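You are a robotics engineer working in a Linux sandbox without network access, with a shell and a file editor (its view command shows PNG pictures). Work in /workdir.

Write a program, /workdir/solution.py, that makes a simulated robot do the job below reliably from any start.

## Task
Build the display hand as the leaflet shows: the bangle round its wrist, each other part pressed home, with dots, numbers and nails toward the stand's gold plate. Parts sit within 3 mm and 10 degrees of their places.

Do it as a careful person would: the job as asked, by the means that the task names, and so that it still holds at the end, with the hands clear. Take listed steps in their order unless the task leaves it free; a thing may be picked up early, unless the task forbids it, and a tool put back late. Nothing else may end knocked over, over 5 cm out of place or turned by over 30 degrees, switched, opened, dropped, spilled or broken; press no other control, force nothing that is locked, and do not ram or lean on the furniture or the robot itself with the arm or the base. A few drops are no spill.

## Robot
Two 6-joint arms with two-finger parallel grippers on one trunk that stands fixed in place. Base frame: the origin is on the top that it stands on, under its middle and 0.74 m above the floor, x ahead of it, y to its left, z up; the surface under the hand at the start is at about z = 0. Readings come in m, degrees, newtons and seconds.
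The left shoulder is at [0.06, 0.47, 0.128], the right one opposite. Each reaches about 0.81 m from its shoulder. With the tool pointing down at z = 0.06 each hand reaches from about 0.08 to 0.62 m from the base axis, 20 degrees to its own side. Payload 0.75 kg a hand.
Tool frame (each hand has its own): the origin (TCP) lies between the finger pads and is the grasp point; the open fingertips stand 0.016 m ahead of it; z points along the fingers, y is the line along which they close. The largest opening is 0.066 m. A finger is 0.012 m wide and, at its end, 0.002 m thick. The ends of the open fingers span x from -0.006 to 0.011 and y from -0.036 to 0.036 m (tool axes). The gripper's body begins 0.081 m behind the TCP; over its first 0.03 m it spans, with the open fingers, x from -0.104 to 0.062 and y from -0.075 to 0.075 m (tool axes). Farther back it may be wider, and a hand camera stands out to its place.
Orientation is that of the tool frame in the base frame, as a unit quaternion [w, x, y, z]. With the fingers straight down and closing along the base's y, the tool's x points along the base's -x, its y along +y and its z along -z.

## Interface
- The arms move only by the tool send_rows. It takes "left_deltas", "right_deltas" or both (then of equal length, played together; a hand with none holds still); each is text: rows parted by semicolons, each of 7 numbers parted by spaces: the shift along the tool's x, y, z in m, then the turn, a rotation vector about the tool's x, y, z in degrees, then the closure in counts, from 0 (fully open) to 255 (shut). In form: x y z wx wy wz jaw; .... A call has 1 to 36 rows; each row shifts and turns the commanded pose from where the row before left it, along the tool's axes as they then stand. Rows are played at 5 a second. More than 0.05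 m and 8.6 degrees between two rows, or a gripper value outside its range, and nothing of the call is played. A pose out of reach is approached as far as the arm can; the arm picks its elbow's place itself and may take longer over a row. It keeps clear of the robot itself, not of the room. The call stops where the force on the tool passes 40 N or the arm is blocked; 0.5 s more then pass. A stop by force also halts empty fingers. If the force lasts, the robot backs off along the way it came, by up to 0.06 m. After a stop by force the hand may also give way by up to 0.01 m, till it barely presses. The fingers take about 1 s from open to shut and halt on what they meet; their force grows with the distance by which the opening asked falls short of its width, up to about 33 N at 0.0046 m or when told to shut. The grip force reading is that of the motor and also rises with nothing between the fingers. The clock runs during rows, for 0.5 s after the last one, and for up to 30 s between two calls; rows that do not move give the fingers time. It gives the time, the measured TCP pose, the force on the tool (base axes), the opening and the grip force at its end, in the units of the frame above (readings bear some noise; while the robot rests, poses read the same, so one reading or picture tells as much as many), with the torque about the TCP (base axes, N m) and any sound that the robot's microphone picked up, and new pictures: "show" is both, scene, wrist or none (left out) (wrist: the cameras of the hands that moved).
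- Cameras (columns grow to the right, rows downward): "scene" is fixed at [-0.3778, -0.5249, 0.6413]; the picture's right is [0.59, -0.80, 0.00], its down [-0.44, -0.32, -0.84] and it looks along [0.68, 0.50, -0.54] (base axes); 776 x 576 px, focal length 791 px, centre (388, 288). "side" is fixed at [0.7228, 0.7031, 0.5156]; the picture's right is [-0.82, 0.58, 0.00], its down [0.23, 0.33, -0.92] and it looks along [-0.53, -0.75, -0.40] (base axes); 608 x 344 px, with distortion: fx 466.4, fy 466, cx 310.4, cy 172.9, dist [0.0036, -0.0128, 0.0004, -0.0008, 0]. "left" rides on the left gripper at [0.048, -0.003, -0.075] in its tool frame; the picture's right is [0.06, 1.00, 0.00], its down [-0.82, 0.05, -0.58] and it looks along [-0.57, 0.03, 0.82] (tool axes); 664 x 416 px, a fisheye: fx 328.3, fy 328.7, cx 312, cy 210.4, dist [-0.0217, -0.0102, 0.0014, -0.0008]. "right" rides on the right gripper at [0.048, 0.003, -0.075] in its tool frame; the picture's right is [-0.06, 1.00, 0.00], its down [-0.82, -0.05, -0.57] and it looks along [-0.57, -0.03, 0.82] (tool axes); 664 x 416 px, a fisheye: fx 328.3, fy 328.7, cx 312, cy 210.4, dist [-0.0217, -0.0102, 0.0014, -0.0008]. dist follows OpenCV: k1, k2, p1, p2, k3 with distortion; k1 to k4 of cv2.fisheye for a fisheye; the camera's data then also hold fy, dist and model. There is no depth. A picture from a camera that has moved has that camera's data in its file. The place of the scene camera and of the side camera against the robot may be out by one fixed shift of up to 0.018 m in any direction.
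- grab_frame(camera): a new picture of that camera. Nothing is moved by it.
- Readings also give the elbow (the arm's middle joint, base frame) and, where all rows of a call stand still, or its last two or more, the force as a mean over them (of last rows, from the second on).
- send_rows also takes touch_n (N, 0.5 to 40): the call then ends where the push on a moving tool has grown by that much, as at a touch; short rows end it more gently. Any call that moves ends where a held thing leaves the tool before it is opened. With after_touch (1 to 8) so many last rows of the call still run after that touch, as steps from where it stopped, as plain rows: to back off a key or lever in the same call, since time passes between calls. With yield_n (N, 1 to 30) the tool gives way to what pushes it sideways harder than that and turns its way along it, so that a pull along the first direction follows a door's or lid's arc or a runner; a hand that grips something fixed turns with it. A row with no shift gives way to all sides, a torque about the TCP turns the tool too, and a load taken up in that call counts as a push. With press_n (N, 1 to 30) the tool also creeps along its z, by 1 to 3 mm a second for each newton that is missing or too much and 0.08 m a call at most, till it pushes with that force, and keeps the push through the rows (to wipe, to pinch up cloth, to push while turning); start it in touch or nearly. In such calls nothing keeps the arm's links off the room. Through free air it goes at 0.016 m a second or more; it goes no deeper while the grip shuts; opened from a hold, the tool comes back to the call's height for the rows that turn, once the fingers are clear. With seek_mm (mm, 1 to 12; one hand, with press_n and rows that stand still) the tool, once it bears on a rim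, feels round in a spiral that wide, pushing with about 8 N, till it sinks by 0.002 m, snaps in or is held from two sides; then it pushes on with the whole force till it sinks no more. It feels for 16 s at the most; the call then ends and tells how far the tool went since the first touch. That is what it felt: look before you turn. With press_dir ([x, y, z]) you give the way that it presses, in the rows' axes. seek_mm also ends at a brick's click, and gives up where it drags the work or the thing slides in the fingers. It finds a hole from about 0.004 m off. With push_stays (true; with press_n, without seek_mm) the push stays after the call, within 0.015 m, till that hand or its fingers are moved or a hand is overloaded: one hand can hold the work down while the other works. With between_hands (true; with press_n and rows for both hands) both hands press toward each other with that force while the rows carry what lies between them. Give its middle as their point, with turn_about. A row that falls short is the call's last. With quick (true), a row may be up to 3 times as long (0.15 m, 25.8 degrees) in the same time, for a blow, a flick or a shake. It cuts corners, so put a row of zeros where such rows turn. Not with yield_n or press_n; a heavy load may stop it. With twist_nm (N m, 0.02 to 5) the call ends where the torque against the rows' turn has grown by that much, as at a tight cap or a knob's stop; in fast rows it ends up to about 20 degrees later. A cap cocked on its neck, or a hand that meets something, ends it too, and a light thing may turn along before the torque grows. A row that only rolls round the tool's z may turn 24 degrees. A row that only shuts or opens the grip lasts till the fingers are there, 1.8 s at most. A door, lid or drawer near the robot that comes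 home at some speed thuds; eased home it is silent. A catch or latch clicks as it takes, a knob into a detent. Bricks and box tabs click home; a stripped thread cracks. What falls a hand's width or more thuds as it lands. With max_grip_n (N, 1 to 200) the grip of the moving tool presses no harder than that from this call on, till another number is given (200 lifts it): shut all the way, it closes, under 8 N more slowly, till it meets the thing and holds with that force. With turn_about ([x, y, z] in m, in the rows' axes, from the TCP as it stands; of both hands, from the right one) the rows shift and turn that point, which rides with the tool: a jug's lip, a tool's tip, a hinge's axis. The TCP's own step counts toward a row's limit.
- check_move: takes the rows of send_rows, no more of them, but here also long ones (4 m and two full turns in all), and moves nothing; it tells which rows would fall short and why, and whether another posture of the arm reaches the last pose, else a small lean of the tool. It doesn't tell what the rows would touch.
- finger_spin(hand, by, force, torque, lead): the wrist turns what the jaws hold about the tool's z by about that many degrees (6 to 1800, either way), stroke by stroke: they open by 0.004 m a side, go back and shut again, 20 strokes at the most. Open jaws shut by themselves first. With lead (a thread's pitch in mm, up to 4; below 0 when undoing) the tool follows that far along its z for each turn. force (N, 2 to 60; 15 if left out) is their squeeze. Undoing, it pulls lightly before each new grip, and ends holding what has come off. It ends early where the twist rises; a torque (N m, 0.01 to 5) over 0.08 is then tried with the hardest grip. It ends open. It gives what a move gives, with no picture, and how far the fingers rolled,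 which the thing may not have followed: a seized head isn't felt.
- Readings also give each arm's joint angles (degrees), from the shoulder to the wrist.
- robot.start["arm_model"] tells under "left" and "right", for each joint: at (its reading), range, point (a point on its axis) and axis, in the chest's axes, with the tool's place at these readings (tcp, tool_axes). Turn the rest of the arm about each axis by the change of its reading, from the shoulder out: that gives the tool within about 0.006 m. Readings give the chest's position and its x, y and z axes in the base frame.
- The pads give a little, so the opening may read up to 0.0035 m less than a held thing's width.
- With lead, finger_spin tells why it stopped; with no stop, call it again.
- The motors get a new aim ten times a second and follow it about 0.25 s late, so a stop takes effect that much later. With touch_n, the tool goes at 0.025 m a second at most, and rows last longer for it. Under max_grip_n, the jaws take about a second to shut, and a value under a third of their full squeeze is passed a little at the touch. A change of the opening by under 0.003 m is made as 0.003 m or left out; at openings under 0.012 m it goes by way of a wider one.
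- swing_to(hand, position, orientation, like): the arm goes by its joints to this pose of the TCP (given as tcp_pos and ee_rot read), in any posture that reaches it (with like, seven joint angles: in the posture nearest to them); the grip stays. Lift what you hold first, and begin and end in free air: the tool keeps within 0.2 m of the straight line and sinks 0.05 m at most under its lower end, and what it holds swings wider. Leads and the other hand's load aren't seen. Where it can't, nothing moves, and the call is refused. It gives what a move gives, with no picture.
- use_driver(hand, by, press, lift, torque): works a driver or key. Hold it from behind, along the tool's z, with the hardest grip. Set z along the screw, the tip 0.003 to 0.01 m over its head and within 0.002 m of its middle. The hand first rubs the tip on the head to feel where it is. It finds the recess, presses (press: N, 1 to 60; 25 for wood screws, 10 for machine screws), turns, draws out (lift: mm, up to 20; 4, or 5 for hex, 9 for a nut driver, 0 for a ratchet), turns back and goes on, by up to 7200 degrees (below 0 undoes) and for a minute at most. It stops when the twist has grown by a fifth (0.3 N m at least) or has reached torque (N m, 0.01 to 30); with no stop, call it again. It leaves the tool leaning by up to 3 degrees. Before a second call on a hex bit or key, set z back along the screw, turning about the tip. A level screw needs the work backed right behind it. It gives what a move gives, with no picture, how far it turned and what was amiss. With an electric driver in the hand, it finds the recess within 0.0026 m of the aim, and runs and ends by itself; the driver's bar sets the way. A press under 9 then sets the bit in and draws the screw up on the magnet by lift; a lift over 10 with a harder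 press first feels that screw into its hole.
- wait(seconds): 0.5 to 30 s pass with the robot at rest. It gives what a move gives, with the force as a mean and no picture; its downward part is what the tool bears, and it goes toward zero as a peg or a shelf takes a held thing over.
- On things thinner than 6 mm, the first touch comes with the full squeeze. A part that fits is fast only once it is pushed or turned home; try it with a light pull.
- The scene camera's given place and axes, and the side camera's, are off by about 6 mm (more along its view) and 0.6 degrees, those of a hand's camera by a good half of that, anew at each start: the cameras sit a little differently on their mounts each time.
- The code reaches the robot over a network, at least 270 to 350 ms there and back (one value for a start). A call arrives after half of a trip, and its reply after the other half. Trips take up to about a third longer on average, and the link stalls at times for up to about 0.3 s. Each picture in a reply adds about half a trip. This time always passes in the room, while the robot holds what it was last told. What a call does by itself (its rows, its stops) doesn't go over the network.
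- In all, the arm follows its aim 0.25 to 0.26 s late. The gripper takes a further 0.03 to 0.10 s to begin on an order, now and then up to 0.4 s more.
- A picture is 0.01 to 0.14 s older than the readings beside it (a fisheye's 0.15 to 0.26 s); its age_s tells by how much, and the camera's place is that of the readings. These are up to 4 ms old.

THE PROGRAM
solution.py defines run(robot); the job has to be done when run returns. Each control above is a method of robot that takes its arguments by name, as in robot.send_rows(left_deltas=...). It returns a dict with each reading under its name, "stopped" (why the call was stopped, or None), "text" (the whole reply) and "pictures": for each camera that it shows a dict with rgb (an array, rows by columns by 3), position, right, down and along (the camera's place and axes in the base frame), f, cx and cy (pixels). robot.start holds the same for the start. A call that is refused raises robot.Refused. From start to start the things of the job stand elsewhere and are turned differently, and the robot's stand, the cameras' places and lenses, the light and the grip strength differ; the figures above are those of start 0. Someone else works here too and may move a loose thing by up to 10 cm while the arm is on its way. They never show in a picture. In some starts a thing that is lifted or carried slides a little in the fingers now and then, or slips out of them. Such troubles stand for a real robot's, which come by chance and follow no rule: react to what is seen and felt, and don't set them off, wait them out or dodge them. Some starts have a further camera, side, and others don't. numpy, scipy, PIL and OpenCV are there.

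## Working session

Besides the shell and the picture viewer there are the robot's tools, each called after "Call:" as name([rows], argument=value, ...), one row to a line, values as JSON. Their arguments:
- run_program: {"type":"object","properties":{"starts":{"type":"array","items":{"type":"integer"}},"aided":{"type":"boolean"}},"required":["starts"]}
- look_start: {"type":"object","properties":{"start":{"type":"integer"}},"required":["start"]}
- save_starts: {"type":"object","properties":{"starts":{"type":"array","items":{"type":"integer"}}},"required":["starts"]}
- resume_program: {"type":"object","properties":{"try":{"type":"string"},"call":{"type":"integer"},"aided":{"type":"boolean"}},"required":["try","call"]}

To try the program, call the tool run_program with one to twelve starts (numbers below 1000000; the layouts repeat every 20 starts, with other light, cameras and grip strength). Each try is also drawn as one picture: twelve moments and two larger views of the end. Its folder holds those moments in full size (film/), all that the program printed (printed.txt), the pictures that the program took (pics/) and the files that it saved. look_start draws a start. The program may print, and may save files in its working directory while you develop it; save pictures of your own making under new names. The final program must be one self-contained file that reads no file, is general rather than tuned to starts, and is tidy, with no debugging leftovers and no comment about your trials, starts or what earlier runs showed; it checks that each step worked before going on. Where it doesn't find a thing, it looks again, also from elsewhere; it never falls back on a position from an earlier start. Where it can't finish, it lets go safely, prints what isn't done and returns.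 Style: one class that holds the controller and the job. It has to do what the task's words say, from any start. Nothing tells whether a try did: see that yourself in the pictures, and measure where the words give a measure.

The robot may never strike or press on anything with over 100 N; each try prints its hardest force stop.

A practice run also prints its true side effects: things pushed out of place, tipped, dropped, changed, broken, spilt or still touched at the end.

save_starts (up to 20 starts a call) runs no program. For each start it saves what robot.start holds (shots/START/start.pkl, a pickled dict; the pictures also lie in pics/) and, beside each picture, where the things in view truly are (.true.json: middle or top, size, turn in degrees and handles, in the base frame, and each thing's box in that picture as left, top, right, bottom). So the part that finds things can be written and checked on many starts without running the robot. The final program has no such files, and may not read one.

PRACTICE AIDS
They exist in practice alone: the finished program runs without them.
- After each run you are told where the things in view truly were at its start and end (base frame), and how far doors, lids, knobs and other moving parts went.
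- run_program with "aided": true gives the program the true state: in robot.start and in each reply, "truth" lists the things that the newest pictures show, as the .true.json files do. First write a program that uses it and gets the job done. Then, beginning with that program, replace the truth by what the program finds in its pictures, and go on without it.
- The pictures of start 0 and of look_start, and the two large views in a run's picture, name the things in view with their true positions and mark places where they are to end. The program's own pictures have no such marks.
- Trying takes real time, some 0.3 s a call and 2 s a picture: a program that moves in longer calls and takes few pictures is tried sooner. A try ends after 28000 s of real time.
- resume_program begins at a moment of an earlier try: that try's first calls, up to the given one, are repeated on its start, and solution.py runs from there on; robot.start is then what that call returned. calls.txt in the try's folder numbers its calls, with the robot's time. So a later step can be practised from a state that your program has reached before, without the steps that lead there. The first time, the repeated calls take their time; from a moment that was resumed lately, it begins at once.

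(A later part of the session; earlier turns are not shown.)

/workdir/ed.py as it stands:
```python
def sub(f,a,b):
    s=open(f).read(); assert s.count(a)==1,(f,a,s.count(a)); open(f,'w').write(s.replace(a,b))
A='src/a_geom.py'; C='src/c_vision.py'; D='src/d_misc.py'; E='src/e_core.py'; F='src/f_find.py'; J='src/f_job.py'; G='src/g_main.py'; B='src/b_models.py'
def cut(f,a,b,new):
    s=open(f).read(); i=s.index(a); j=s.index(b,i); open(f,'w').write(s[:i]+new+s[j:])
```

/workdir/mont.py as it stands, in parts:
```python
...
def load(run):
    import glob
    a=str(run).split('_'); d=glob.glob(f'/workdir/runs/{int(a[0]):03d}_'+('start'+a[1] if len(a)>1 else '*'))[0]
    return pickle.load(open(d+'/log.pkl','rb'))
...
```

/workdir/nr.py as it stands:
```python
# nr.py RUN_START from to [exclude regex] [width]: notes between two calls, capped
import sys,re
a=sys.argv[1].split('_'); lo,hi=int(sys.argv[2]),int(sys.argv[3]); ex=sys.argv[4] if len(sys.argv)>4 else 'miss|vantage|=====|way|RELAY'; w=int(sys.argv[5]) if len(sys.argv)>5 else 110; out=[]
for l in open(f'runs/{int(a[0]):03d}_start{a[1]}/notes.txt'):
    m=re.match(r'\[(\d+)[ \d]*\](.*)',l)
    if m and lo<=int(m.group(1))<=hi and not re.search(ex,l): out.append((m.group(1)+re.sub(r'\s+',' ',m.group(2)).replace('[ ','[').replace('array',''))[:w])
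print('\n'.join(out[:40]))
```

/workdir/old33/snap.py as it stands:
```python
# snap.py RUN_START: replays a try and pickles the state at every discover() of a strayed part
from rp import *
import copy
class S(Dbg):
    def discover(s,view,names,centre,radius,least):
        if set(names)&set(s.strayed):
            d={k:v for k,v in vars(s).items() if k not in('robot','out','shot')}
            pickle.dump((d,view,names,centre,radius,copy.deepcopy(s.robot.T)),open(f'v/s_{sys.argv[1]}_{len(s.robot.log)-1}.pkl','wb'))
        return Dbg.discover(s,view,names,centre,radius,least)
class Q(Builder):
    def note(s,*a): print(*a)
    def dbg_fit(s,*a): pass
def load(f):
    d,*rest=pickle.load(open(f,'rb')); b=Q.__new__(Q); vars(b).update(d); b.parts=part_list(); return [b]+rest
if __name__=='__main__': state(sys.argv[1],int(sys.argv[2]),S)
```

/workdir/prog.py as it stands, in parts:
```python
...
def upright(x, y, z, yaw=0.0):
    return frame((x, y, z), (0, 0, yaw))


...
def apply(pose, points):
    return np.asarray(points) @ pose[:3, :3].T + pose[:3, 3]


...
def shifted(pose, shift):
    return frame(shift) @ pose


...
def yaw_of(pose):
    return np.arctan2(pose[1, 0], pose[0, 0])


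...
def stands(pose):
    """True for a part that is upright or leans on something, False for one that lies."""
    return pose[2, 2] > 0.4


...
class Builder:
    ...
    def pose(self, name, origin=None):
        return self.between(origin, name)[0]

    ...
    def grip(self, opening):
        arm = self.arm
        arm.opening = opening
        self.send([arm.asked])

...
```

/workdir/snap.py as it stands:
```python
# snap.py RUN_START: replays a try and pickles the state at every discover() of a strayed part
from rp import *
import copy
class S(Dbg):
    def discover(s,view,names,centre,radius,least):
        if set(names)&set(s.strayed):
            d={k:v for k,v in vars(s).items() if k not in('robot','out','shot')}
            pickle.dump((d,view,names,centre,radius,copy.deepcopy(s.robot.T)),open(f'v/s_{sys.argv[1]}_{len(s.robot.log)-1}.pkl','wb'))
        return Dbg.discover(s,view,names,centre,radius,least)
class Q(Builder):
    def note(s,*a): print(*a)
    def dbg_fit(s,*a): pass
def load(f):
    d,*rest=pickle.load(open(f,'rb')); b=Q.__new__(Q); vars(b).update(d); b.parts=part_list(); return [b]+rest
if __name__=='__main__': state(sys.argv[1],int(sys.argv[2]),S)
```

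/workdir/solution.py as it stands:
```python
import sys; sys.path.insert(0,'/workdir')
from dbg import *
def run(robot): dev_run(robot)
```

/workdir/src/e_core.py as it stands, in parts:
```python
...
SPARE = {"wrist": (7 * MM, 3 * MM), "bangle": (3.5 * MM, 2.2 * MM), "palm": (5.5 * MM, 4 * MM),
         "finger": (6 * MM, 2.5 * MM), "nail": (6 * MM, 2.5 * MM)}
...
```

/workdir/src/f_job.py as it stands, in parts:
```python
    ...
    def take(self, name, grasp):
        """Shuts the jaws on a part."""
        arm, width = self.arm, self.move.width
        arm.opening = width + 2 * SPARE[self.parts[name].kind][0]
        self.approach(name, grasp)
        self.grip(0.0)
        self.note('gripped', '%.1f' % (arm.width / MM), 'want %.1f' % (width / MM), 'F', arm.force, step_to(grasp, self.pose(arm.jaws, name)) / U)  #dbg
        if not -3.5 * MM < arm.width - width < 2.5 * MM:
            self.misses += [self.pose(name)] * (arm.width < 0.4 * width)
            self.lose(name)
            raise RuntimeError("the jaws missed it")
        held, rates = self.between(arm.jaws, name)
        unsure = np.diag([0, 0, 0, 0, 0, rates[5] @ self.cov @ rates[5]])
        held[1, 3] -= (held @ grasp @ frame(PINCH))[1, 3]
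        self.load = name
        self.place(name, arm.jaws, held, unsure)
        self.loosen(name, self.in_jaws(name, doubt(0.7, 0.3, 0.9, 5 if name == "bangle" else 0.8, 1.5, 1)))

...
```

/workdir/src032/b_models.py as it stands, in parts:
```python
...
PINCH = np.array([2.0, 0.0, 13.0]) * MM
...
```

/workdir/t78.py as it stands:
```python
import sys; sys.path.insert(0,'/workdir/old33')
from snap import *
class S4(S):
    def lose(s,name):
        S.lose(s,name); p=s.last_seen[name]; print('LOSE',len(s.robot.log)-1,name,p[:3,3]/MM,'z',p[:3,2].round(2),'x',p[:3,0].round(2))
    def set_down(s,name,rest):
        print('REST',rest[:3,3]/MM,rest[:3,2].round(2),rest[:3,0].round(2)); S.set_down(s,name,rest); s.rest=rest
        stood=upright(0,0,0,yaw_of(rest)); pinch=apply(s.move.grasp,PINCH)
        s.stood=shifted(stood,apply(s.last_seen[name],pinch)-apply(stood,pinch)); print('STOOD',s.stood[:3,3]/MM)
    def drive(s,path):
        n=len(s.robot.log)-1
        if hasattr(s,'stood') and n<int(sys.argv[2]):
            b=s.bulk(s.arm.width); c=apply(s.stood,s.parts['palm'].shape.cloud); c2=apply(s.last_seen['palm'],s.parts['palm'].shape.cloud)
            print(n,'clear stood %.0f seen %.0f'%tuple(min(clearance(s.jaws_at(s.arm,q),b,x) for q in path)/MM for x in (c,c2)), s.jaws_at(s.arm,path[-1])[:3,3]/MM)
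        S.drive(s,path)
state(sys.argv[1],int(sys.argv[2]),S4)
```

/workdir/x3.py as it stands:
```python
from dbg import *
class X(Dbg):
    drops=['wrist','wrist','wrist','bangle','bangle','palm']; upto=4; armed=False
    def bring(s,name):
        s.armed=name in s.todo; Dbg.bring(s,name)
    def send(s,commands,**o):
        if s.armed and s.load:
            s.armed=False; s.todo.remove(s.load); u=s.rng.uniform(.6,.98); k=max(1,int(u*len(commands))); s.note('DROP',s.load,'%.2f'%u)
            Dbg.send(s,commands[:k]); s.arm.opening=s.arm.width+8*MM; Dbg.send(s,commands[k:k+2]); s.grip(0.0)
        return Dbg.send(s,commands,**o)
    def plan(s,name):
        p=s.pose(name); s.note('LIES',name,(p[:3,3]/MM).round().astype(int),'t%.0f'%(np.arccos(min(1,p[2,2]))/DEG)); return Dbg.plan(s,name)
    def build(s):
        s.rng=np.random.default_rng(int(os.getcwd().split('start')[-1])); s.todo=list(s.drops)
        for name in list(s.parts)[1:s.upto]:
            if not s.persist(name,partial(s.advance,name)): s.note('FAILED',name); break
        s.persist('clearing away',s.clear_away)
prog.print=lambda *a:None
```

```bash
cd /workdir && sed -i '2a import functools; print=functools.partial(print,file=sys.stderr)' t78.py && python3 t78.py 33_809 197 2>&1 | tail -12
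```

```text
LOSE 79 bangle [285.1 363.7  29.5] z [-0.  0.  1.] x [ 0.5 -0.9  0. ]
LOSE 144 palm [377.3 285.6  63.1] z [0. 0. 1.] x [-0.2 -1.   0. ]
REST [284.4 363.8  20.4] [0.  0.9 0.5] [-1.  0.  0.]
LOSE 190 palm [296.6 329.3   2.1] z [-0.2  0.4  0.9] x [-1.  -0.2 -0.2]
STOOD [285.1 355.6   6.3]
192 clear stood 16 seen 16 [377.5 397.5  83.3]
193 clear stood 16 seen 16 [380.4 399.5 104.2]
194 clear stood 31 seen 31 [230.2 362.8 247.8]
```

```bash
cd /workdir && ls runs/033_start809/film runs/033_start814/film; cat om.py; python3 nr.py 33_814 150 200 'lag|fit|miss' 170 | tail -30; python3 t78.py 33_814 188 2>&1 | tail -8
```

```text
runs/033_start809/film:
00_0s.png
01_63s.png
02_98s.png
03_155s.png
04_222s.png
05_377s.png
06_536s.png
07_859s.png
08_1031s.png
09_1287s.png
10_1514s.png
11_1818s.png
import sys,glob; from mont import *
# om.py 14_200:207,209 14_219:213 [box=..] [raw]
box=[170,0,470,260]; ims=[]; raw='raw' in sys.argv
for s in sys.argv[1:]:
    if s.startswith('box='): box=[int(v) for v in s[4:].split(',')]
for s in sys.argv[1:]:
    if ':' not in s: continue
    a,ns=s.split(':'); a=a.split('_'); d=f'runs/{int(a[0]):03d}_start{a[1]}'
    for n in ns.split(','):
        im=cv2.imread(f'{d}/o{int(n):03d}.jpg')[2*box[1]:2*box[3],2*box[0]:2*box[2]]
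        k=420/im.shape[1]; ims.append(lab(cv2.resize(im,None,fx=k,fy=k,interpolation=cv2.INTER_CUBIC),n))
grid(ims,3 if len(ims)>4 else len(ims),'v/m.png')
Traceback (most recent call last):
  File "/workdir/t78.py", line 17, in <module>
    state(sys.argv[1],int(sys.argv[2]),S4)
    ~~~~~^^^^^^^^^^^^^^^^^^^^^^^^^^^^^^^^^
  File "/workdir/old33/rp.py", line 6, in state
    a=run.split('_'); L=pickle.load(open(f'runs/{int(a[0]):03d}_start{a[1]}/log.pkl','rb'))
                                    ~~~~^^^^^^^^^^^^^^^^^^^^^^^^^^^^^^^^^^^^^^^^^^^^^^^^^^
FileNotFoundError: [Errno 2] No such file or directory: 'runs/033_start814/log.pkl'ls: cannot access 'runs/033_start814/film': No such file or directory
Traceback (most recent call last):
  File "/workdir/nr.py", line 4, in <module>
    for l in open(f'runs/{int(a[0]):03d}_start{a[1]}/notes.txt'):
             ~~~~^^^^^^^^^^^^^^^^^^^^^^^^^^^^^^^^^^^^^^^^^^^^^^^
FileNotFoundError: [Errno 2] No such file or directory: 'runs/033_start814/notes.txt'
```

```bash
cd /workdir && python3 nr.py 32_814 150 200 'lag|fit|miss' 170 | tail -30; cp prog032.py old33/prog.py; python3 t78.py 32_814 188 2>&1 | tail -8; python3 om.py 33_809:198,202 32_814:188,192 box=0,0,664,416 2>&1 | tail -2; ls runs/032_start814/o1[89]*.jpg runs/033_start809/o{19,20}*.jpg
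```

```text
155 at [0.3 -0.1 0.9 0.4 0.3 -0.4] q [12.9 28.5 97.6 39.4 70.9 7.2]
156 gripped 22.7 want 23.0 F [0.3 0. 2.2] [-0.2 -1. 1.5 0.6 0.2 -0.3]
158 look pal 0.29/147/2.5
158 way [([0., 0., 4.])]
175 down [1.8 9.5 6.3 -0.4 -1.9 -0.5] F [-0.8 -4.4 13.8]
182 ===== palm 2
185 ! thud F [2.2 -2. 1.9] w 33.6
186 vantage left [268.7 314.8 0. ] 0.34 22 -27 0
188 look sta 0.94/59/0.7 ban 0.81/30/0.3
188 scores ['pal'] [[88, 47]]
188 look pal 0.88/110/0.3
190 vantage left [214.5 278.6 44. ] 0.22 42 17 0
191 look sta 0.96/47/0.2
191 scores ['pal'] [[90]]
191 look pal 0.91/171/0.0
193 vantage left [214.5 278.6 44. ] 0.22 42 67 0
194 look pal 0.87/145/1.7
194 scores [] []
194 plan RELAY [7.8 7.8 7.9 8.1]
194 plan palm cost 6.95 risk 0.0 0.0 left TO [236.2 303.8 20.3] up 0.50 at [-61.8 -8. 47.3] z [0.6 0.7 -0.3] y [-0.8 0.5 -0.3] q [46.2 24.8 99.2 6.8 96.7 -90.7]
198 look pal 0.86/179/2.5
LOSE 129 palm [341.9 190.8  50.9] z [-0. -0.  1.] x [-0.3 -0.9 -0. ]
REST [236.2 303.8  20.3] [-0.6 -0.6  0.5] [-0.7  0.7  0. ]
LOSE 180 palm [268.7 314.8   6.3] z [-0.5 -0.1  0.9] x [-0.6  0.8 -0.2]
STOOD [242.4 304.3  10.4]
182 clear stood 3 seen 19 [292.8 268.1 103. ]
183 clear stood 5 seen 21 [302.3 263.8 113.2]
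184 clear stood 17 seen 33 [202.1 353.3 247.9]
       ~~~~~~~~~~~~~~~~~~~~~~~~~~~~~~~~~~~~^^^^^^^^^^^^^^^^^^^^^^^^^^^^^^^^^^^^^
TypeError: 'NoneType' object is not subscriptable
runs/032_start814/o188.jpg
runs/032_start814/o191.jpg
runs/032_start814/o194.jpg
runs/032_start814/o198.jpg
runs/033_start809/o198.jpg
runs/033_start809/o201.jpg
runs/033_start809/o204.jpg
runs/033_start809/o207.jpg
```

```bash
cd /workdir && python3 - <<'E'
from ed import *
sub(J,"""        self.lose(name)
        self.grip(self.move.width + 2 * SPARE[self.parts[name].kind][0])
""","""        self.lose(name)
        if stands(rest):  # a leaning part comes upright about the jaws' tips
            stood, pinch = upright(0, 0, 0, yaw_of(rest)), apply(self.move.grasp, PINCH)
            self.last_seen[name] = shifted(stood, apply(self.pose(name), pinch) - apply(stood, pinch))
        self.grip(self.move.width + 2 * SPARE[self.parts[name].kind][0])
""")
sub('x3.py',"drops=['wrist','wrist','wrist','bangle','bangle','palm']","drops=['palm','palm']")
E
sh x3stub.sh; cat x3stub.sh x3.sh; cat solution.py
```

```text
cd /workdir && sh make.sh && printf "import sys; sys.path.insert(0,'/workdir')\nfrom x3 import *\ndef run(robot): dev_run(robot,X)\n" > solution.py
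for d in runs/$1_*; do echo $d; grep -E 'DROP|FAILED|TROUBLE|LIES|\] plan [a-z]' $d/notes.txt | grep -v 'slipped out' | sed 's/^\[\([0-9]*\) [0-9]*\]/\1/; s/ at \[.*//; s/risk [^ ]* [^ ]* //; s/TROUBLE [a-z]*/!/; s/.*plan [a-z]* cost /c/; s/LIES [a-z]* //; s/ reaches both.*//; s/ left//; s/TO .*up/TO/' | tr -s ' ' | cut -c1-70 | tr '\n' ';'; echo; done
import sys; sys.path.insert(0,'/workdir')
from x3 import *
def run(robot): dev_run(robot,X)
```

Call:
run_program(starts=[1100,1103,1105,1107,1109,1111,1114,1118])

```text
start 1100: the program ran to its end; ended at 736 s after 303 calls; force stops 0; side effects: none; picture: runs/034_start1100/film.png
truly, at the start (base frame, m): hand stand middle [0.167, -0.047, 0.017], turned -178.0 degrees; jade bangle middle [0.18, 0.288, 0.01], turned -90.0 degrees; wrist piece middle [0.18, 0.188, 0.032], turned -90.0 degrees; palm piece middle [0.285, 0.24, 0.046], turned -90.0 degrees; thumb piece middle [0.27, -0.28, 0.031], turned -84.0 degrees; index finger piece middle [0.259, -0.169, 0.038], turned -84.0 degrees; middle finger piece middle [0.273, -0.317, 0.044], turned -84.0 degrees; ring finger piece middle [0.262, -0.206, 0.041], turned -84.0 degrees; little finger piece middle [0.266, -0.243, 0.033], turned -84.0 degrees; red nail tip middle [0.172, -0.215, 0.021], turned -84.0 degrees; pink nail tip middle [0.183, -0.325, 0.021], turned -84.0 degrees; gold nail tip middle [0.169, -0.178, 0.021], turned -84.0 degrees; purple nail tip middle [0.176, -0.252, 0.021], turned -84.0 degrees; teal nail tip middle [0.179, -0.289, 0.021], turned -84.0 degrees; pink staff t-shirt middle [0.384, 0.496, 0.049], its own corners (two of the hem, then the upper outer ends) [[0.508, 0.501, 0.013], [0.373, 0.499, 0.005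], [0.485, 0.571, 0.005], [0.458, 0.434, 0.005]], the middle of its top edge [0.247, 0.526, 0.006], 12% lying open; shirt basket middle [0.375, 0.5, 0.035], turned -90.0 degrees
truly, at the end (base frame, m): hand stand middle [0.167, -0.047, 0.017], turned -178.0 degrees; jade bangle middle [0.165, -0.048, 0.024], turned 127.0 degrees; wrist piece middle [0.167, -0.048, 0.046], turned -177.0 degrees; palm piece middle [0.179, -0.048, 0.1], turned -177.0 degrees; thumb piece middle [0.27, -0.28, 0.031], turned -84.0 degrees; index finger piece middle [0.259, -0.169, 0.038], turned -84.0 degrees; middle finger piece middle [0.273, -0.317, 0.044], turned -84.0 degrees; ring finger piece middle [0.262, -0.206, 0.041], turned -84.0 degrees; little finger piece middle [0.266, -0.243, 0.033], turned -84.0 degrees; red nail tip middle [0.172, -0.215, 0.021], turned -84.0 degrees; pink nail tip middle [0.183, -0.325, 0.021], turned -84.0 degrees; gold nail tip middle [0.169, -0.178, 0.021], turned -84.0 degrees; purple nail tip middle [0.176, -0.252, 0.021], turned -84.0 degrees; teal nail tip middle [0.179, -0.289, 0.021], turned -84.0 degrees; white finger tray middle [0.216, -0.248, 0.009], turned -84.0 degrees; grey hand part tray middle [0.225, 0.242, 0.006], turned -90.0 degrees

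start 1103: the program ran to its end; ended at 1220 s after 462 calls; force stops 0; side effects: none; picture: runs/034_start1103/film.png
truly, at the start (base frame, m): hand stand middle [0.206, -0.017, 0.017], turned 3.0 degrees; jade bangle middle [0.213, 0.293, 0.01], turned -86.0 degrees; wrist piece middle [0.22, 0.193, 0.032], turned -86.0 degrees; palm piece middle [0.321, 0.251, 0.046], turned -86.0 degrees; thumb piece middle [0.324, -0.287, 0.031], turned -91.0 degrees; index finger piece middle [0.325, -0.176, 0.038], turned -91.0 degrees; middle finger piece middle [0.324, -0.324, 0.044], turned -91.0 degrees; ring finger piece middle [0.325, -0.213, 0.041], turned -91.0 degrees; little finger piece middle [0.324, -0.25, 0.033], turned -91.0 degrees; red nail tip middle [0.234, -0.213, 0.021], turned -91.0 degrees; pink nail tip middle [0.233, -0.324, 0.021], turned -91.0 degrees; gold nail tip middle [0.234, -0.176, 0.021], turned -91.0 degrees; purple nail tip middle [0.234, -0.25, 0.021], turned -91.0 degrees; teal nail tip middle [0.233, -0.287, 0.021], turned -91.0 degrees; white finger tray middle [0.274, -0.25, 0.009], turned -91.0 degrees; grey hand part tray middle [0.261, 0.248, 0.006], turned -86.0 degrees
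truly, at the end (base frame, m): hand stand middle [0.206, -0.018, 0.017], turned 3.0 degrees; jade bangle middle [0.206, -0.018, 0.024], turned 98.0 degrees; wrist piece middle [0.206, -0.017, 0.046], turned 3.0 degrees; palm piece middle [0.194, -0.017, 0.1], turned 3.0 degrees; thumb piece middle [0.324, -0.287, 0.031], turned -91.0 degrees; index finger piece middle [0.325, -0.176, 0.038], turned -91.0 degrees; middle finger piece middle [0.324, -0.324, 0.044], turned -91.0 degrees; ring finger piece middle [0.325, -0.213, 0.041], turned -91.0 degrees; little finger piece middle [0.324, -0.25, 0.033], turned -91.0 degrees; red nail tip middle [0.234, -0.213, 0.021], turned -91.0 degrees; pink nail tip middle [0.233, -0.324, 0.021], turned -91.0 degrees; gold nail tip middle [0.234, -0.176, 0.021], turned -91.0 degrees; purple nail tip middle [0.234, -0.25, 0.021], turned -91.0 degrees; teal nail tip middle [0.233, -0.287, 0.021], turned -91.0 degrees; white finger tray middle [0.274, -0.25, 0.009], turned -91.0 degrees; grey hand part tray middle [0.26, 0.251, 0.006], turned -87.0 degrees

start 1105: the program ran to its end; ended at 1110 s after 425 calls; force stops 0; side effects: none; picture: runs/034_start1105/film.png
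truly, at the start (base frame, m): hand stand middle [0.255, -0.001, 0.017], turned 79.0 degrees; jade bangle middle [0.265, 0.304, 0.01], turned -86.0 degrees; wrist piece middle [0.272, 0.205, 0.032], turned -86.0 degrees; palm piece middle [0.373, 0.264, 0.046], turned -86.0 degrees; thumb piece middle [0.357, -0.291, 0.031], turned -95.0 degrees; index finger piece middle [0.366, -0.18, 0.038], turned -95.0 degrees; middle finger piece middle [0.354, -0.328, 0.044], turned -95.0 degrees; ring finger piece middle [0.363, -0.217, 0.041], turned -95.0 degrees; little finger piece middle [0.36, -0.254, 0.033], turned -95.0 degrees; red nail tip middle [0.272, -0.21, 0.021], turned -95.0 degrees; pink nail tip middle [0.263, -0.32, 0.021], turned -95.0 degrees; gold nail tip middle [0.275, -0.173, 0.021], turned -95.0 degrees; purple nail tip middle [0.269, -0.247, 0.021], turned -95.0 degrees; teal nail tip middle [0.266, -0.284, 0.021], turned -95.0 degrees; white finger tray middle [0.31, -0.25, 0.009], turned -95.0 degrees; grey hand part tray middle [0.313, 0.26, 0.006], turned -86.0 degrees
truly, at the end (base frame, m): hand stand middle [0.254, -0.001, 0.017], turned 79.0 degrees; jade bangle middle [0.255, 0.0, 0.024], turned 143.0 degrees; wrist piece middle [0.254, -0.001, 0.046], turned 79.0 degrees; palm piece middle [0.252, -0.012, 0.1], turned 79.0 degrees; thumb piece middle [0.357, -0.291, 0.031], turned -95.0 degrees; index finger piece middle [0.366, -0.18, 0.038], turned -95.0 degrees; middle finger piece middle [0.354, -0.328, 0.044], turned -95.0 degrees; ring finger piece middle [0.363, -0.217, 0.041], turned -95.0 degrees; little finger piece middle [0.36, -0.254, 0.033], turned -95.0 degrees; red nail tip middle [0.272, -0.21, 0.021], turned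 -95.0 degrees; pink nail tip middle [0.263, -0.32, 0.021], turned -95.0 degrees; gold nail tip middle [0.275, -0.173, 0.021], turned -95.0 degrees; purple nail tip middle [0.269, -0.247, 0.021], turned -95.0 degrees; teal nail tip middle [0.266, -0.284, 0.021], turned -95.0 degrees; grey hand part tray middle [0.312, 0.26, 0.006], turned -86.0 degrees; white finger tray middle [0.31, -0.25, 0.009], turned -95.0 degrees

start 1107: the program ran to its end; ended at 1340 s after 474 calls; force stops 0; side effects: none; picture: runs/034_start1107/film.png
truly, at the start (base frame, m): hand stand middle [0.233, 0.008, 0.017], turned 66.0 degrees; jade bangle middle [0.236, 0.312, 0.01], turned -92.0 degrees; wrist piece middle [0.232, 0.212, 0.032], turned -92.0 degrees; palm piece middle [0.339, 0.259, 0.046], turned -92.0 degrees; thumb piece middle [0.328, -0.27, 0.031], turned -77.0 degrees; index finger piece middle [0.303, -0.162, 0.038], turned -77.0 degrees; middle finger piece middle [0.336, -0.306, 0.044], turned -77.0 degrees; ring finger piece middle [0.311, -0.198, 0.041], turned -77.0 degrees; little finger piece middle [0.319, -0.234, 0.033], turned -77.0 degrees; red nail tip middle [0.223, -0.218, 0.021], turned -77.0 degrees; pink nail tip middle [0.248, -0.326, 0.021], turned -77.0 degrees; gold nail tip middle [0.214, -0.182, 0.021], turned -77.0 degrees; purple nail tip middle [0.231, -0.254, 0.021], turned -77.0 degrees; teal nail tip middle [0.24, -0.29, 0.021], turned -77.0 degrees; white finger tray middle [0.271, -0.245, 0.009], turned -77.0 degrees; grey hand part tray middle [0.279, 0.262, 0.006], turned -92.0 degrees
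truly, at the end (base frame, m): hand stand middle [0.233, 0.008, 0.017], turned 66.0 degrees; jade bangle middle [0.232, 0.007, 0.024], turned 148.0 degrees; wrist piece middle [0.232, 0.008, 0.046], turned 66.0 degrees; palm piece middle [0.227, -0.003, 0.1], turned 67.0 degrees; thumb piece middle [0.328, -0.27, 0.031], turned -77.0 degrees; index finger piece middle [0.303, -0.162, 0.038], turned -77.0 degrees; middle finger piece middle [0.336, -0.306, 0.044], turned -77.0 degrees; ring finger piece middle [0.311, -0.198, 0.041], turned -77.0 degrees; little finger piece middle [0.319, -0.234, 0.033], turned -77.0 degrees; red nail tip middle [0.223, -0.218, 0.021], turned -77.0 degrees; pink nail tip middle [0.248, -0.326, 0.021], turned -77.0 degrees; gold nail tip middle [0.214, -0.182, 0.021], turned -77.0 degrees; purple nail tip middle [0.231, -0.254, 0.021], turned -77.0 degrees; teal nail tip middle [0.24, -0.29, 0.021], turned -77.0 degrees; grey hand part tray middle [0.28, 0.262, 0.006], turned -92.0 degrees; white finger tray middle [0.271, -0.245, 0.009], turned -77.0 degrees

start 1109: the program ran to its end; ended at 1315 s after 447 calls; force stops 0; side effects: none; picture: runs/034_start1109/film.png
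truly, at the start (base frame, m): hand stand middle [0.288, 0.046, 0.017], turned 130.0 degrees; jade bangle middle [0.278, 0.365, 0.01], turned -100.0 degrees; wrist piece middle [0.261, 0.266, 0.032], turned -100.0 degrees; palm piece middle [0.373, 0.299, 0.046], turned -100.0 degrees; thumb piece middle [0.368, -0.229, 0.031], turned -85.0 degrees; index finger piece middle [0.359, -0.119, 0.038], turned -85.0 degrees; middle finger piece middle [0.372, -0.266, 0.044], turned -85.0 degrees; ring finger piece middle [0.362, -0.155, 0.041], turned -85.0 degrees; little finger piece middle [0.365, -0.192, 0.033], turned -85.0 degrees; red nail tip middle [0.272, -0.163, 0.021], turned -85.0 degrees; pink nail tip middle [0.281, -0.274, 0.021], turned -85.0 degrees; gold nail tip middle [0.268, -0.126, 0.021], turned -85.0 degrees; purple nail tip middle [0.275, -0.2, 0.021], turned -85.0 degrees; teal nail tip middle [0.278, -0.237, 0.021], turned -85.0 degrees; white finger tray middle [0.315, -0.197, 0.009], turned -85.0 degrees; grey hand part tray middle [0.314, 0.31, 0.006], turned -100.0 degrees
truly, at the end (base frame, m): hand stand middle [0.288, 0.046, 0.017], turned 130.0 degrees; jade bangle middle [0.287, 0.046, 0.024], turned 117.0 degrees; wrist piece middle [0.287, 0.045, 0.046], turned 130.0 degrees; palm piece middle [0.234, 0.382, 0.024], turned 139.0 degrees; thumb piece middle [0.368, -0.229, 0.031], turned -85.0 degrees; index finger piece middle [0.359, -0.119, 0.038], turned -85.0 degrees; middle finger piece middle [0.372, -0.266, 0.044], turned -85.0 degrees; ring finger piece middle [0.362, -0.155, 0.041], turned -85.0 degrees; little finger piece middle [0.365, -0.192, 0.033], turned -85.0 degrees; red nail tip middle [0.272, -0.163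, 0.021], turned -85.0 degrees; pink nail tip middle [0.281, -0.274, 0.021], turned -85.0 degrees; gold nail tip middle [0.268, -0.126, 0.021], turned -85.0 degrees; purple nail tip middle [0.275, -0.2, 0.021], turned -85.0 degrees; teal nail tip middle [0.278, -0.237, 0.021], turned -85.0 degrees; grey hand part tray middle [0.295, 0.313, 0.006], turned -100.0 degrees; white finger tray middle [0.315, -0.197, 0.009], turned -85.0 degrees

start 1111: the program ran to its end; ended at 1756 s after 666 calls; force stops 0; side effects: none; picture: runs/034_start1111/film.png
truly, at the start (base frame, m): hand stand middle [0.31, -0.058, 0.017], turned 62.0 degrees; jade bangle middle [0.297, 0.257, 0.01], turned -107.0 degrees; wrist piece middle [0.268, 0.161, 0.032], turned -107.0 degrees; palm piece middle [0.383, 0.18, 0.046], turned -107.0 degrees; thumb piece middle [0.379, -0.324, 0.031], turned -82.0 degrees; index finger piece middle [0.364, -0.214, 0.038], turned -82.0 degrees; middle finger piece middle [0.384, -0.361, 0.044], turned -82.0 degrees; ring finger piece middle [0.369, -0.251, 0.041], turned -82.0 degrees; little finger piece middle [0.374, -0.288, 0.033], turned -82.0 degrees; red nail tip middle [0.279, -0.263, 0.021], turned -82.0 degrees; pink nail tip middle [0.294, -0.373, 0.021], turned -82.0 degrees; gold nail tip middle [0.274, -0.227, 0.021], turned -82.0 degrees; purple nail tip middle [0.284, -0.3, 0.021], turned -82.0 degrees; teal nail tip middle [0.289, -0.337, 0.021], turned -82.0 degrees; pink staff t-shirt middle [0.484, 0.446, 0.049], its own corners (two of the hem, then the upper outer ends) [[0.608, 0.451, 0.013], [0.472, 0.449, 0.005], [0.585, 0.521, 0.005], [0.558, 0.384, 0.005]], the middle of its top edge [0.347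, 0.477, 0.006], 12% lying open; shirt basket middle [0.475, 0.45, 0.035], turned -90.0 degrees
truly, at the end (base frame, m): hand stand middle [0.31, -0.056, 0.017], turned 63.0 degrees; jade bangle middle [0.309, -0.057, 0.024], turned 158.0 degrees; wrist piece middle [0.309, -0.056, 0.046], turned 63.0 degrees; palm piece middle [0.304, -0.066, 0.1], turned 63.0 degrees; thumb piece middle [0.379, -0.324, 0.031], turned -82.0 degrees; index finger piece middle [0.364, -0.214, 0.038], turned -82.0 degrees; middle finger piece middle [0.384, -0.361, 0.044], turned -82.0 degrees; ring finger piece middle [0.369, -0.251, 0.041], turned -82.0 degrees; little finger piece middle [0.374, -0.288, 0.033], turned -82.0 degrees; red nail tip middle [0.279, -0.263, 0.021], turned -82.0 degrees; pink nail tip middle [0.294, -0.373, 0.021], turned -82.0 degrees; gold nail tip middle [0.274, -0.227, 0.021], turned -82.0 degrees; purple nail tip middle [0.284, -0.3, 0.021], turned -82.0 degrees; teal nail tip middle [0.289, -0.337, 0.021], turned -82.0 degrees; white finger tray middle [0.324, -0.294, 0.009], turned -82.0 degrees; grey hand part tray middle [0.324, 0.206, 0.006], turned -107.0 degrees

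start 1114: the program ran to its end; ended at 997 s after 392 calls; force stops 0; side effects: none; picture: runs/034_start1114/film.png
truly, at the start (base frame, m): hand stand middle [0.209, -0.007, 0.017], turned -168.0 degrees; jade bangle middle [0.229, 0.304, 0.01], turned -95.0 degrees; wrist piece middle [0.221, 0.204, 0.032], turned -95.0 degrees; palm piece middle [0.329, 0.248, 0.046], turned -95.0 degrees; thumb piece middle [0.307, -0.292, 0.031], turned -95.0 degrees; index finger piece middle [0.317, -0.181, 0.038], turned -95.0 degrees; middle finger piece middle [0.304, -0.329, 0.044], turned -95.0 degrees; ring finger piece middle [0.313, -0.218, 0.041], turned -95.0 degrees; little finger piece middle [0.31, -0.255, 0.033], turned -95.0 degrees; red nail tip middle [0.223, -0.21, 0.021], turned -95.0 degrees; pink nail tip middle [0.214, -0.321, 0.021], turned -95.0 degrees; gold nail tip middle [0.226, -0.173, 0.021], turned -95.0 degrees; purple nail tip middle [0.22, -0.247, 0.021], turned -95.0 degrees; teal nail tip middle [0.217, -0.284, 0.021], turned -95.0 degrees; pink staff t-shirt middle [0.434, 0.496, 0.049], its own corners (two of the hem, then the upper outer ends) [[0.558, 0.501, 0.013], [0.422, 0.499, 0.005], [0.535, 0.571, 0.005], [0.508, 0.434, 0.005]], the middle of its top edge [0.297, 0.527, 0.006], 12% lying open; shirt basket middle [0.425, 0.5, 0.035], turned -90.0 degrees
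truly, at the end (base frame, m): hand stand middle [0.209, -0.007, 0.017], turned -168.0 degrees; jade bangle middle [0.209, -0.008, 0.024], turned -18.0 degrees; wrist piece middle [0.209, -0.008, 0.046], turned -168.0 degrees; palm piece middle [0.221, -0.005, 0.1], turned -167.0 degrees; thumb piece middle [0.307, -0.292, 0.031], turned -95.0 degrees; index finger piece middle [0.317, -0.181, 0.038], turned -95.0 degrees; middle finger piece middle [0.304, -0.329, 0.044], turned -95.0 degrees; ring finger piece middle [0.313, -0.218, 0.041], turned -95.0 degrees; little finger piece middle [0.31, -0.255, 0.033], turned -95.0 degrees; red nail tip middle [0.223, -0.21, 0.021], turned -95.0 degrees; pink nail tip middle [0.214, -0.321, 0.021], turned -95.0 degrees; gold nail tip middle [0.226, -0.173, 0.021], turned -95.0 degrees; purple nail tip middle [0.22, -0.247, 0.021], turned -95.0 degrees; teal nail tip middle [0.217, -0.284, 0.021], turned -95.0 degrees; white finger tray middle [0.26, -0.251, 0.009], turned -95.0 degrees; grey hand part tray middle [0.267, 0.256, 0.006], turned -95.0 degrees

start 1118: the program ran to its end; ended at 1004 s after 429 calls; force stops 0; side effects: none; picture: runs/034_start1118/film.png
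truly, at the start (base frame, m): hand stand middle [0.224, -0.014, 0.017], turned 172.0 degrees; jade bangle middle [0.21, 0.291, 0.01], turned -78.0 degrees; wrist piece middle [0.23, 0.193, 0.032], turned -78.0 degrees; palm piece middle [0.323, 0.265, 0.046], turned -78.0 degrees; thumb piece middle [0.33, -0.292, 0.031], turned -87.0 degrees; index finger piece middle [0.324, -0.181, 0.038], turned -87.0 degrees; middle finger piece middle [0.333, -0.329, 0.044], turned -87.0 degrees; ring finger piece middle [0.326, -0.218, 0.041], turned -87.0 degrees; little finger piece middle [0.328, -0.255, 0.033], turned -87.0 degrees; red nail tip middle [0.236, -0.223, 0.021], turned -87.0 degrees; pink nail tip middle [0.242, -0.334, 0.021], turned -87.0 degrees; gold nail tip middle [0.234, -0.186, 0.021], turned -87.0 degrees; purple nail tip middle [0.238, -0.26, 0.021], turned -87.0 degrees; teal nail tip middle [0.24, -0.297, 0.021], turned -87.0 degrees; white finger tray middle [0.278, -0.258, 0.009], turned -87.0 degrees; display hand leaflet middle [0.538, -0.113, 0.133], turned -88.0 degrees
truly, at the end (base frame, m): hand stand middle [0.224, -0.014, 0.017], turned 172.0 degrees; jade bangle middle [0.224, -0.015, 0.024], turned 95.0 degrees; wrist piece middle [0.224, -0.015, 0.046], turned 172.0 degrees; palm piece middle [0.236, -0.016, 0.1], turned 172.0 degrees; thumb piece middle [0.33, -0.292, 0.031], turned -87.0 degrees; index finger piece middle [0.324, -0.181, 0.038], turned -87.0 degrees; middle finger piece middle [0.333, -0.329, 0.044], turned -87.0 degrees; ring finger piece middle [0.326, -0.218, 0.041], turned -87.0 degrees; little finger piece middle [0.328, -0.255, 0.033], turned -87.0 degrees; red nail tip middle [0.236, -0.223, 0.021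], turned -87.0 degrees; pink nail tip middle [0.242, -0.334, 0.021], turned -87.0 degrees; gold nail tip middle [0.234, -0.186, 0.021], turned -87.0 degrees; purple nail tip middle [0.238, -0.26, 0.021], turned -87.0 degrees; teal nail tip middle [0.24, -0.297, 0.021], turned -87.0 degrees; grey hand part tray middle [0.264, 0.255, 0.006], turned -78.0 degrees; white finger tray middle [0.278, -0.258, 0.009], turned -87.0 degrees
```

```bash
cd /workdir && sh x3.sh 034; grep -c thud runs/034*/notes.txt
```

```text
runs/034_start1100
22 [169 181 4] t0;c0.96 ;69 [168 280 4] t0;c4.45 ;109 [273 220 4] t0;c1.46 ;121 DROP palm 0.67;137 [196 26 0] t1;c3.09 ;152 DROP palm 0.68;168 [182 46 20] t90;c8.55 TO -0.10;210 [172 286 24] t97;c9.57 TO 0.50;260 [153 266 4] t0;c1.67 ;
runs/034_start1103
22 [223 191 4] t0;c0.85 ;63 [217 291 4] t0;c2.93 ;103 [325 238 4] t0;c0.87 ;115 DROP palm 0.69;131 [281 97 20] t85;c7.32 TO 0.50;143 ! the jaws missed it;156 [298 97 20] t88;c7.35 TO 0.50;169 ! the jaws missed it;182 [318 98 20] t90;c6.78 TO 0.50;195 ! the jaws missed it;208 [327 97 21] t97;c6.96 TO -0.10;252 [218 291 24] t97;c9.93 TO 0.50;297 [202 278 4] t0;c0.95 ;309 DROP palm 0.88;327 [239 46 20] t97;c8.63 TO -0.10;370 [214 289 24] t96;c8.73 TO 0.50;416 [230 312 4] t0;c0.97 ;
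runs/034_start1105
25 [271 203 4] t0;c1.15 ;71 [265 302 4] t0;c2.66 ;113 [374 249 3] t0;c1.05 ;125 DROP palm 0.85;145 [380 1 20] t97;c12.14 TO -0.10;194 [271 302 24] t96;c10.11 TO 0.50;244 [232 305 4] t1;c0.74 ;256 DROP palm 0.80;287 [395 -17 20] t96;c8.45 right TO -0.10;331 [126 95 21] t97;c13.54 TO 0.50;378 [245 283 5] t0;c0.73 ;
runs/034_start1107
22 [239 218 4] t0;c1.07 ;46 [240 217 4] t0;c1.08 ;86 [243 317 4] t0;c2.47 ;145 [346 254 4] t0;c1.03 ;156 DROP palm 0.88;176 [366 129 20] t97;c7.02 TO -0.10;221 [243 319 24] t97;c9.65 TO 0.50;267 [227 300 4] t0;c0.74 ;279 DROP palm 0.79;313 [190 182 30] t95;c7.68 TO -0.10;357 [247 316 23] t88;c6.73 TO 0.50;369 ! the jaws missed it;382 [257 334 23] t89;c7.39 TO 0.50;428 [276 346 8] t9;c0.76 ;
runs/034_start1109
22 [268 264 4] t0;c1.00 ;69 [285 363 4] t0;c2.62 ;108 [378 286 4] t0;c0.93 ;120 DROP palm 0.77;136 [311 159 19] t79;c10.53 TO -0.10;147 ! the jaws missed it;160 [296 162 20] t78;c10.49 TO -0.10;202 [284 361 24] t96;c8.91 TO 0.50;250 [271 379 23] t92;c12.00 TO 0.50;280 [253 389 24] t92;c12.56 TO 0.50;311 [271 359 24] t89;c13.08 TO 0.50;323 ! the jaws missed it;336 [273 375 24] t89;c12.56 TO 0.50;349 ! the jaws missed it;362 [269 379 24] t89;c12.58 TO 0.50;388 [269 403 24] t90;c12.33 TO 0.50;399 ! the jaws missed it;412 [267 410 24] t90;c12.50 TO 0.50;438 [262 419 31] t95;c6.39 TO -0.10;445 ! the jaws do not get to it;445 FAILED palm;
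runs/034_start1111
22 [273 164 4] t0;c2.74 ;64 [302 260 4] t0;c2.09 ;140 [386 172 4] t0;c5.02 ;152 DROP palm 0.93;170 [421 30 22] t98;c13.30 TO -0.10;218 [301 259 24] t97;c9.85 TO 0.50;268 [274 265 4] t0;c4.72 ;282 DROP palm 0.85;299 [283 38 34] t97;c8.88 TO -0.10;343 [306 255 24] t94;c6.06 TO -0.10;386 [302 260 23] t93;c6.06 TO -0.10;427 [314 288 23] t92;c6.11 TO -0.10;467 [303 260 23] t93;c6.06 TO -0.10;507 [302 260 24] t93;c6.06 TO -0.10;550 [302 261 24] t93;c13.40 TO 0.50;597 [262 250 4] t0;c4.68 ;
runs/034_start1114
22 [229 203 4] t0;c0.92 ;64 [236 302 4] t0;c4.34 ;68 ! the bangle is not where it was;80 [244 273 4] t1;c4.36 ;137 [335 234 3] t0;c0.95 ;149 DROP palm 0.66;180 [303 56 19] t91;c9.32 TO -0.10;229 [236 301 24] t97;c9.72 TO 0.50;278 [203 299 4] t1;c0.93 ;289 DROP palm 0.90;306 [224 187 30] t98;c6.73 TO 0.50;351 [221 291 4] t0;c0.86 ;
runs/034_start1118
22 [231 194 4] t0;c1.00 ;62 [211 292 4] t0;c4.39 ;118 [325 254 4] t0;c1.03 ;130 DROP palm 0.74;146 [293 91 19] t88;c9.69 TO -0.10;186 [213 291 24] t97;c9.92 TO 0.50;213 [211 291 24] t97;c10.15 TO 0.50;261 [176 283 4] t0;c0.92 ;272 DROP palm 0.93;289 [277 66 19] t89;c9.45 TO -0.10;333 [212 293 24] t97;c9.93 TO 0.50;383 [194 275 4] t0;c0.82 ;
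runs/034_start1100/notes.txt:0
runs/034_start1103/notes.txt:1
runs/034_start1105/notes.txt:0
runs/034_start1107/notes.txt:1
runs/034_start1109/notes.txt:1
runs/034_start1111/notes.txt:0
runs/034_start1114/notes.txt:0
runs/034_start1118/notes.txt:1
```

```bash
cd /workdir && python3 nr.py 34_1109 200 311 'miss|vantage|=====|way|RELAY|scores|look sta' 190; grep -E "plan palm.*0.50|down|gripped" runs/034_start1118/notes.txt runs/034_start1114/notes.txt | cut -d: -f2 | tr -s ' ' | grep -A2 "up 0.50" | cut -c1-190
```

```text
202 look pal 0.88/128/1.2 pal 0.87/130/0.3
202 LIES palm [284 361 24] t96
202 plan palm cost 8.91 risk 0.0 0.0 left TO [284.9 362.9 20.4] up 0.50 at [-61.8 -8.9 45.6] z [0.6 0.8 -0.1] y [-0.8 0.5 -0.3] q [32.2 25.1 99.7 4.9 97.5 -97.2]
205 look pal 0.87/188/0.9
214 at [-0.8 0.8 -1. 0.3 -0.8 0.1] q [27.8 31.9 92.9 1.3 97.3 -44.9]
215 gripped 21.8 want 23.0 F [-0.8 -0.2 2.4] [-1.2 1.1 -0.6 0.5 -0.8 0. ]
217 look pal 0.58/145/2.6
231 down [-0. 6.4 -0.4 0.3 -0.8 0.2] F [0.5 -1.3 3.1]
244 look pal 0.90/114/0.1
247 look pal 0.91/134/0.0
250 look pal 0.87/138/1.1 pal 0.88/140/0.2
250 LIES palm [271 379 23] t92
250 plan palm cost 12.00 risk 0.0 0.0 left TO [284.9 362.9 20.4] up 0.50 at [-61.8 -8.9 45.6] z [0.6 0.8 -0.1] y [-0.8 0.5 -0.3] q [32.2 25.2 99.6 5. 97.5 -97.2]
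253 look pal 0.86/189/0.5
264 at [1.2 -0.9 -2.5 -0.3 0.2 -0.5] q [31.7 30. 98. -2.4 97.2 -56.2]
265 gripped 21.2 want 23.0 F [3. -2.1 15.5] [-0.2 -0.6 -1.2 -0.3 0.3 -0.5]
266 ! stopped in row 5 (left hand): the held thing left the tool; the commanded pose is now the None F [-1.9 0.9 0.4] w 0.0
266 TROUBLE palm it slipped out of the jaws
274 look pal 0.91/113/0.2
277 look pal 0.92/138/0.0
280 look pal 0.87/124/1.2 pal 0.88/125/0.4
280 LIES palm [253 389 24] t92
280 plan palm cost 12.56 risk 0.0 0.0 left TO [284.9 362.9 20.4] up 0.50 at [-61.8 -8.9 45.6] z [0.6 0.8 -0.1] y [-0.8 0.5 -0.3] q [32.2 25.1 99.7 4.9 97.5 -97.2]
289 at [2. -1.7 -3.2 0.1 -0.5 -0.1] q [26.5 28.3 102. 1.4 96.3 -53. ]
290 gripped 20.6 want 23.0 F [0.6 0.5 12.3] [1.2 -0.3 -1.7 0.3 -0.5 -0.5]
292 look pal 0.23/149/8.1
297 ! stopped in row 7 (left hand): the held thing left the tool; the commanded pose is now the None F [-0.7 0.8 1.4] w 0.0
297 TROUBLE palm it slipped out of the jaws
305 look pal 0.91/126/0.1
308 look pal 0.87/136/0.0
311 look pal 0.91/156/1.0 pal 0.91/157/0.2
311 LIES palm [271 359 24] t89
311 plan palm cost 13.08 risk 0.0 0.0 left TO [284.9 362.9 20.4] up 0.50 at [-61.6 -9.6 43.7] z [0.6 0.8 0. ] y [-0.8 0.5 -0.3] q [27.5 26.8 99.3 11.5 99.3 -100.2]
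[186 432] plan palm cost 9.92 risk 0.0 0.0 left TO [210.9 291.2 20.2] up 0.50 at [-61.8 8.9 45.6] z [ 0.6 -0.8 -0.1] y [0.8 0.5 0.3] q [ 49.9 23.7 102.5 -11.5 93.4 94.6]
[198 460] gripped 22.0 want 23.0 F [ 1.2 -3.3 1.5] [-0.6 -0.8 -0.6 0.3 0.4 0.3]
[213 500] plan palm cost 10.15 risk 0.0 0.0 left TO [210.9 291.2 20.2] up 0.50 at [-61.8 8.9 45.6] z [ 0.6 -0.8 -0.1] y [0.8 0.5 0.3] q [ 49.8 23.7 102.5 -11.5 93.4 94.6]
[225 525] gripped 22.8 want 23.0 F [ 3. -2.1 5. ] [-1.9 -1.6 -1.2 0.4 -0. 0.2]
[242 554] down [-0.6 -6.8 -1.7 0.3 -0. 0.1] F [1. 1.5 4.7]
--
[333 811] plan palm cost 9.93 risk 0.0 0.0 left TO [210.9 291.2 20.2] up 0.50 at [-61.8 8.9 45.6] z [ 0.6 -0.8 -0.1] y [0.8 0.5 0.3] q [ 50. 23.7 102.5 -11.5 93.4 94.6]
[347 843] gripped 22.0 want 23.0 F [ 1.3 -0.6 3.4] [-0.3 -0.3 0.3 0.5 0.5 -0.1]
[364 872] down [-0.2 -6.4 -1.8 0.5 -0.9 -0. ] F [1.2 1.6 7.4]
--
[229 613] plan palm cost 9.72 risk 0.0 0.0 left TO [235.8 301.5 20.5] up 0.50 at [-61.8 8.9 45.6] z [ 0.6 -0.8 -0.1] y [0.8 0.5 0.3] q [ 46.3 25.4 99.6 -14.7 96.6 91.5]
[244 646] gripped 22.6 want 23.0 F [ 1.1 -2.8 8.8] [-0.4 -2.9 -0.8 -0. -0.9 0. ]
[259 673] down [-0.6 -4.8 -2.5 -0.1 -0.1 -0. ] F [ 1.4 -0.7 3.1]
--
[306 819] plan palm cost 6.73 risk 0.0 0.0 left TO [235.8 301.5 20.5] up 0.50 at [-61.8 8. 47.3] z [ 0.6 -0.7 -0.3] y [0.8 0.5 0.3] q [41.9 25.4 98.4 -8.5 97. 88.2]
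[317 845] gripped 21.9 want 23.0 F [-1.4 0.6 0. ] [ 0.1 -1.6 1.2 0.9 0.7 -0.3]
[332 874] down [-0. -5.1 -1.2 0.1 -0.2 0.1] F [-0.6 1.4 3.2]
```

```bash
cd /workdir && ls runs/034_start1109/film; python3 - <<'E'
import cv2,numpy as np,glob
d='runs/034_start1109/'
ims=[cv2.resize(cv2.imread(d+f'o{n}.jpg'),(560,351)) for n in (205,217,247,250)]
cv2.imwrite('v/m.png',np.vstack([np.hstack(ims[:2]),np.hstack(ims[2:])]))
E
sed -n 231,244p runs/034_start1109/calls.txt | tr '\n' ';'; python3 - <<'E'
import pickle
L=pickle.load(open('/workdir/runs/034_start1109/log.pkl','rb'))
for i in range(229,243):
    r=L[i][2]; print(i,L[i][0],r.get('left_tcp_pos'),r.get('left_wrist_force'),r.get('left_width'),r.get('heard'))
E
```

```text
00_0s.png
01_51s.png
02_90s.png
03_126s.png
04_184s.png
05_261s.png
06_376s.png
07_560s.png
08_799s.png
09_986s.png
10_1179s.png
11_1315s.png
231 633.0 s send_rows;232 634.7 s send_rows;233 636.4 s send_rows;234 638.1 s send_rows;235 639.6 s send_rows;236 641.1 s send_rows;237 642.3 s send_rows;238 646.3 s send_rows;239 647.6 s send_rows;240 650.3 s send_rows;241 658.2 s send_rows;242 659.3 s swing_to;243 660.8 s send_rows;244 661.2 s grab_frame;229 send_rows [0.298, 0.2955, 0.0573] [1.0, -2.7, 5.4] 0.0217 None
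230 send_rows [0.2984, 0.2952, 0.0526] [0.1, -1.5, 2.9] 0.0215 None
231 send_rows [0.2979, 0.295, 0.0517] [0.5, -1.3, 3.1] 0.0214 None
232 send_rows [0.3059, 0.3033, 0.062] [-4.3, 3.1, 0.0] 0.0212 None
233 send_rows [0.3121, 0.3095, 0.0658] [-5.4, 1.4, 2.5] 0.0212 None
234 send_rows [0.3196, 0.3156, 0.0683] [-6.2, 0.5, 5.7] 0.0209 None
235 send_rows [0.3278, 0.3237, 0.0682] [-4.6, 0.3, 7.6] 0.0206 None
236 send_rows [0.3362, 0.3331, 0.0637] [-4.6, 1.4, 6.5] 0.0203 None
237 send_rows [0.3362, 0.3331, 0.0629] [-2.8, 0.7, 2.4] 0.0343 None
238 send_rows [0.3154, 0.4185, 0.1019] [7.9, -0.5, -3.5] 0.0343 None
239 send_rows [0.3154, 0.4192, 0.1056] [0.5, 0.4, -3.5] 0.0343 None
240 send_rows [0.3233, 0.4318, 0.1205] [2.1, -0.8, -3.1] 0.0343 None
241 send_rows [0.2152, 0.4018, 0.2484] [1.3, -1.1, 2.6] 0.0343 None
242 swing_to [0.2154, 0.4017, 0.2474] [1.9, -0.1, 2.7] 0.0343 None
```

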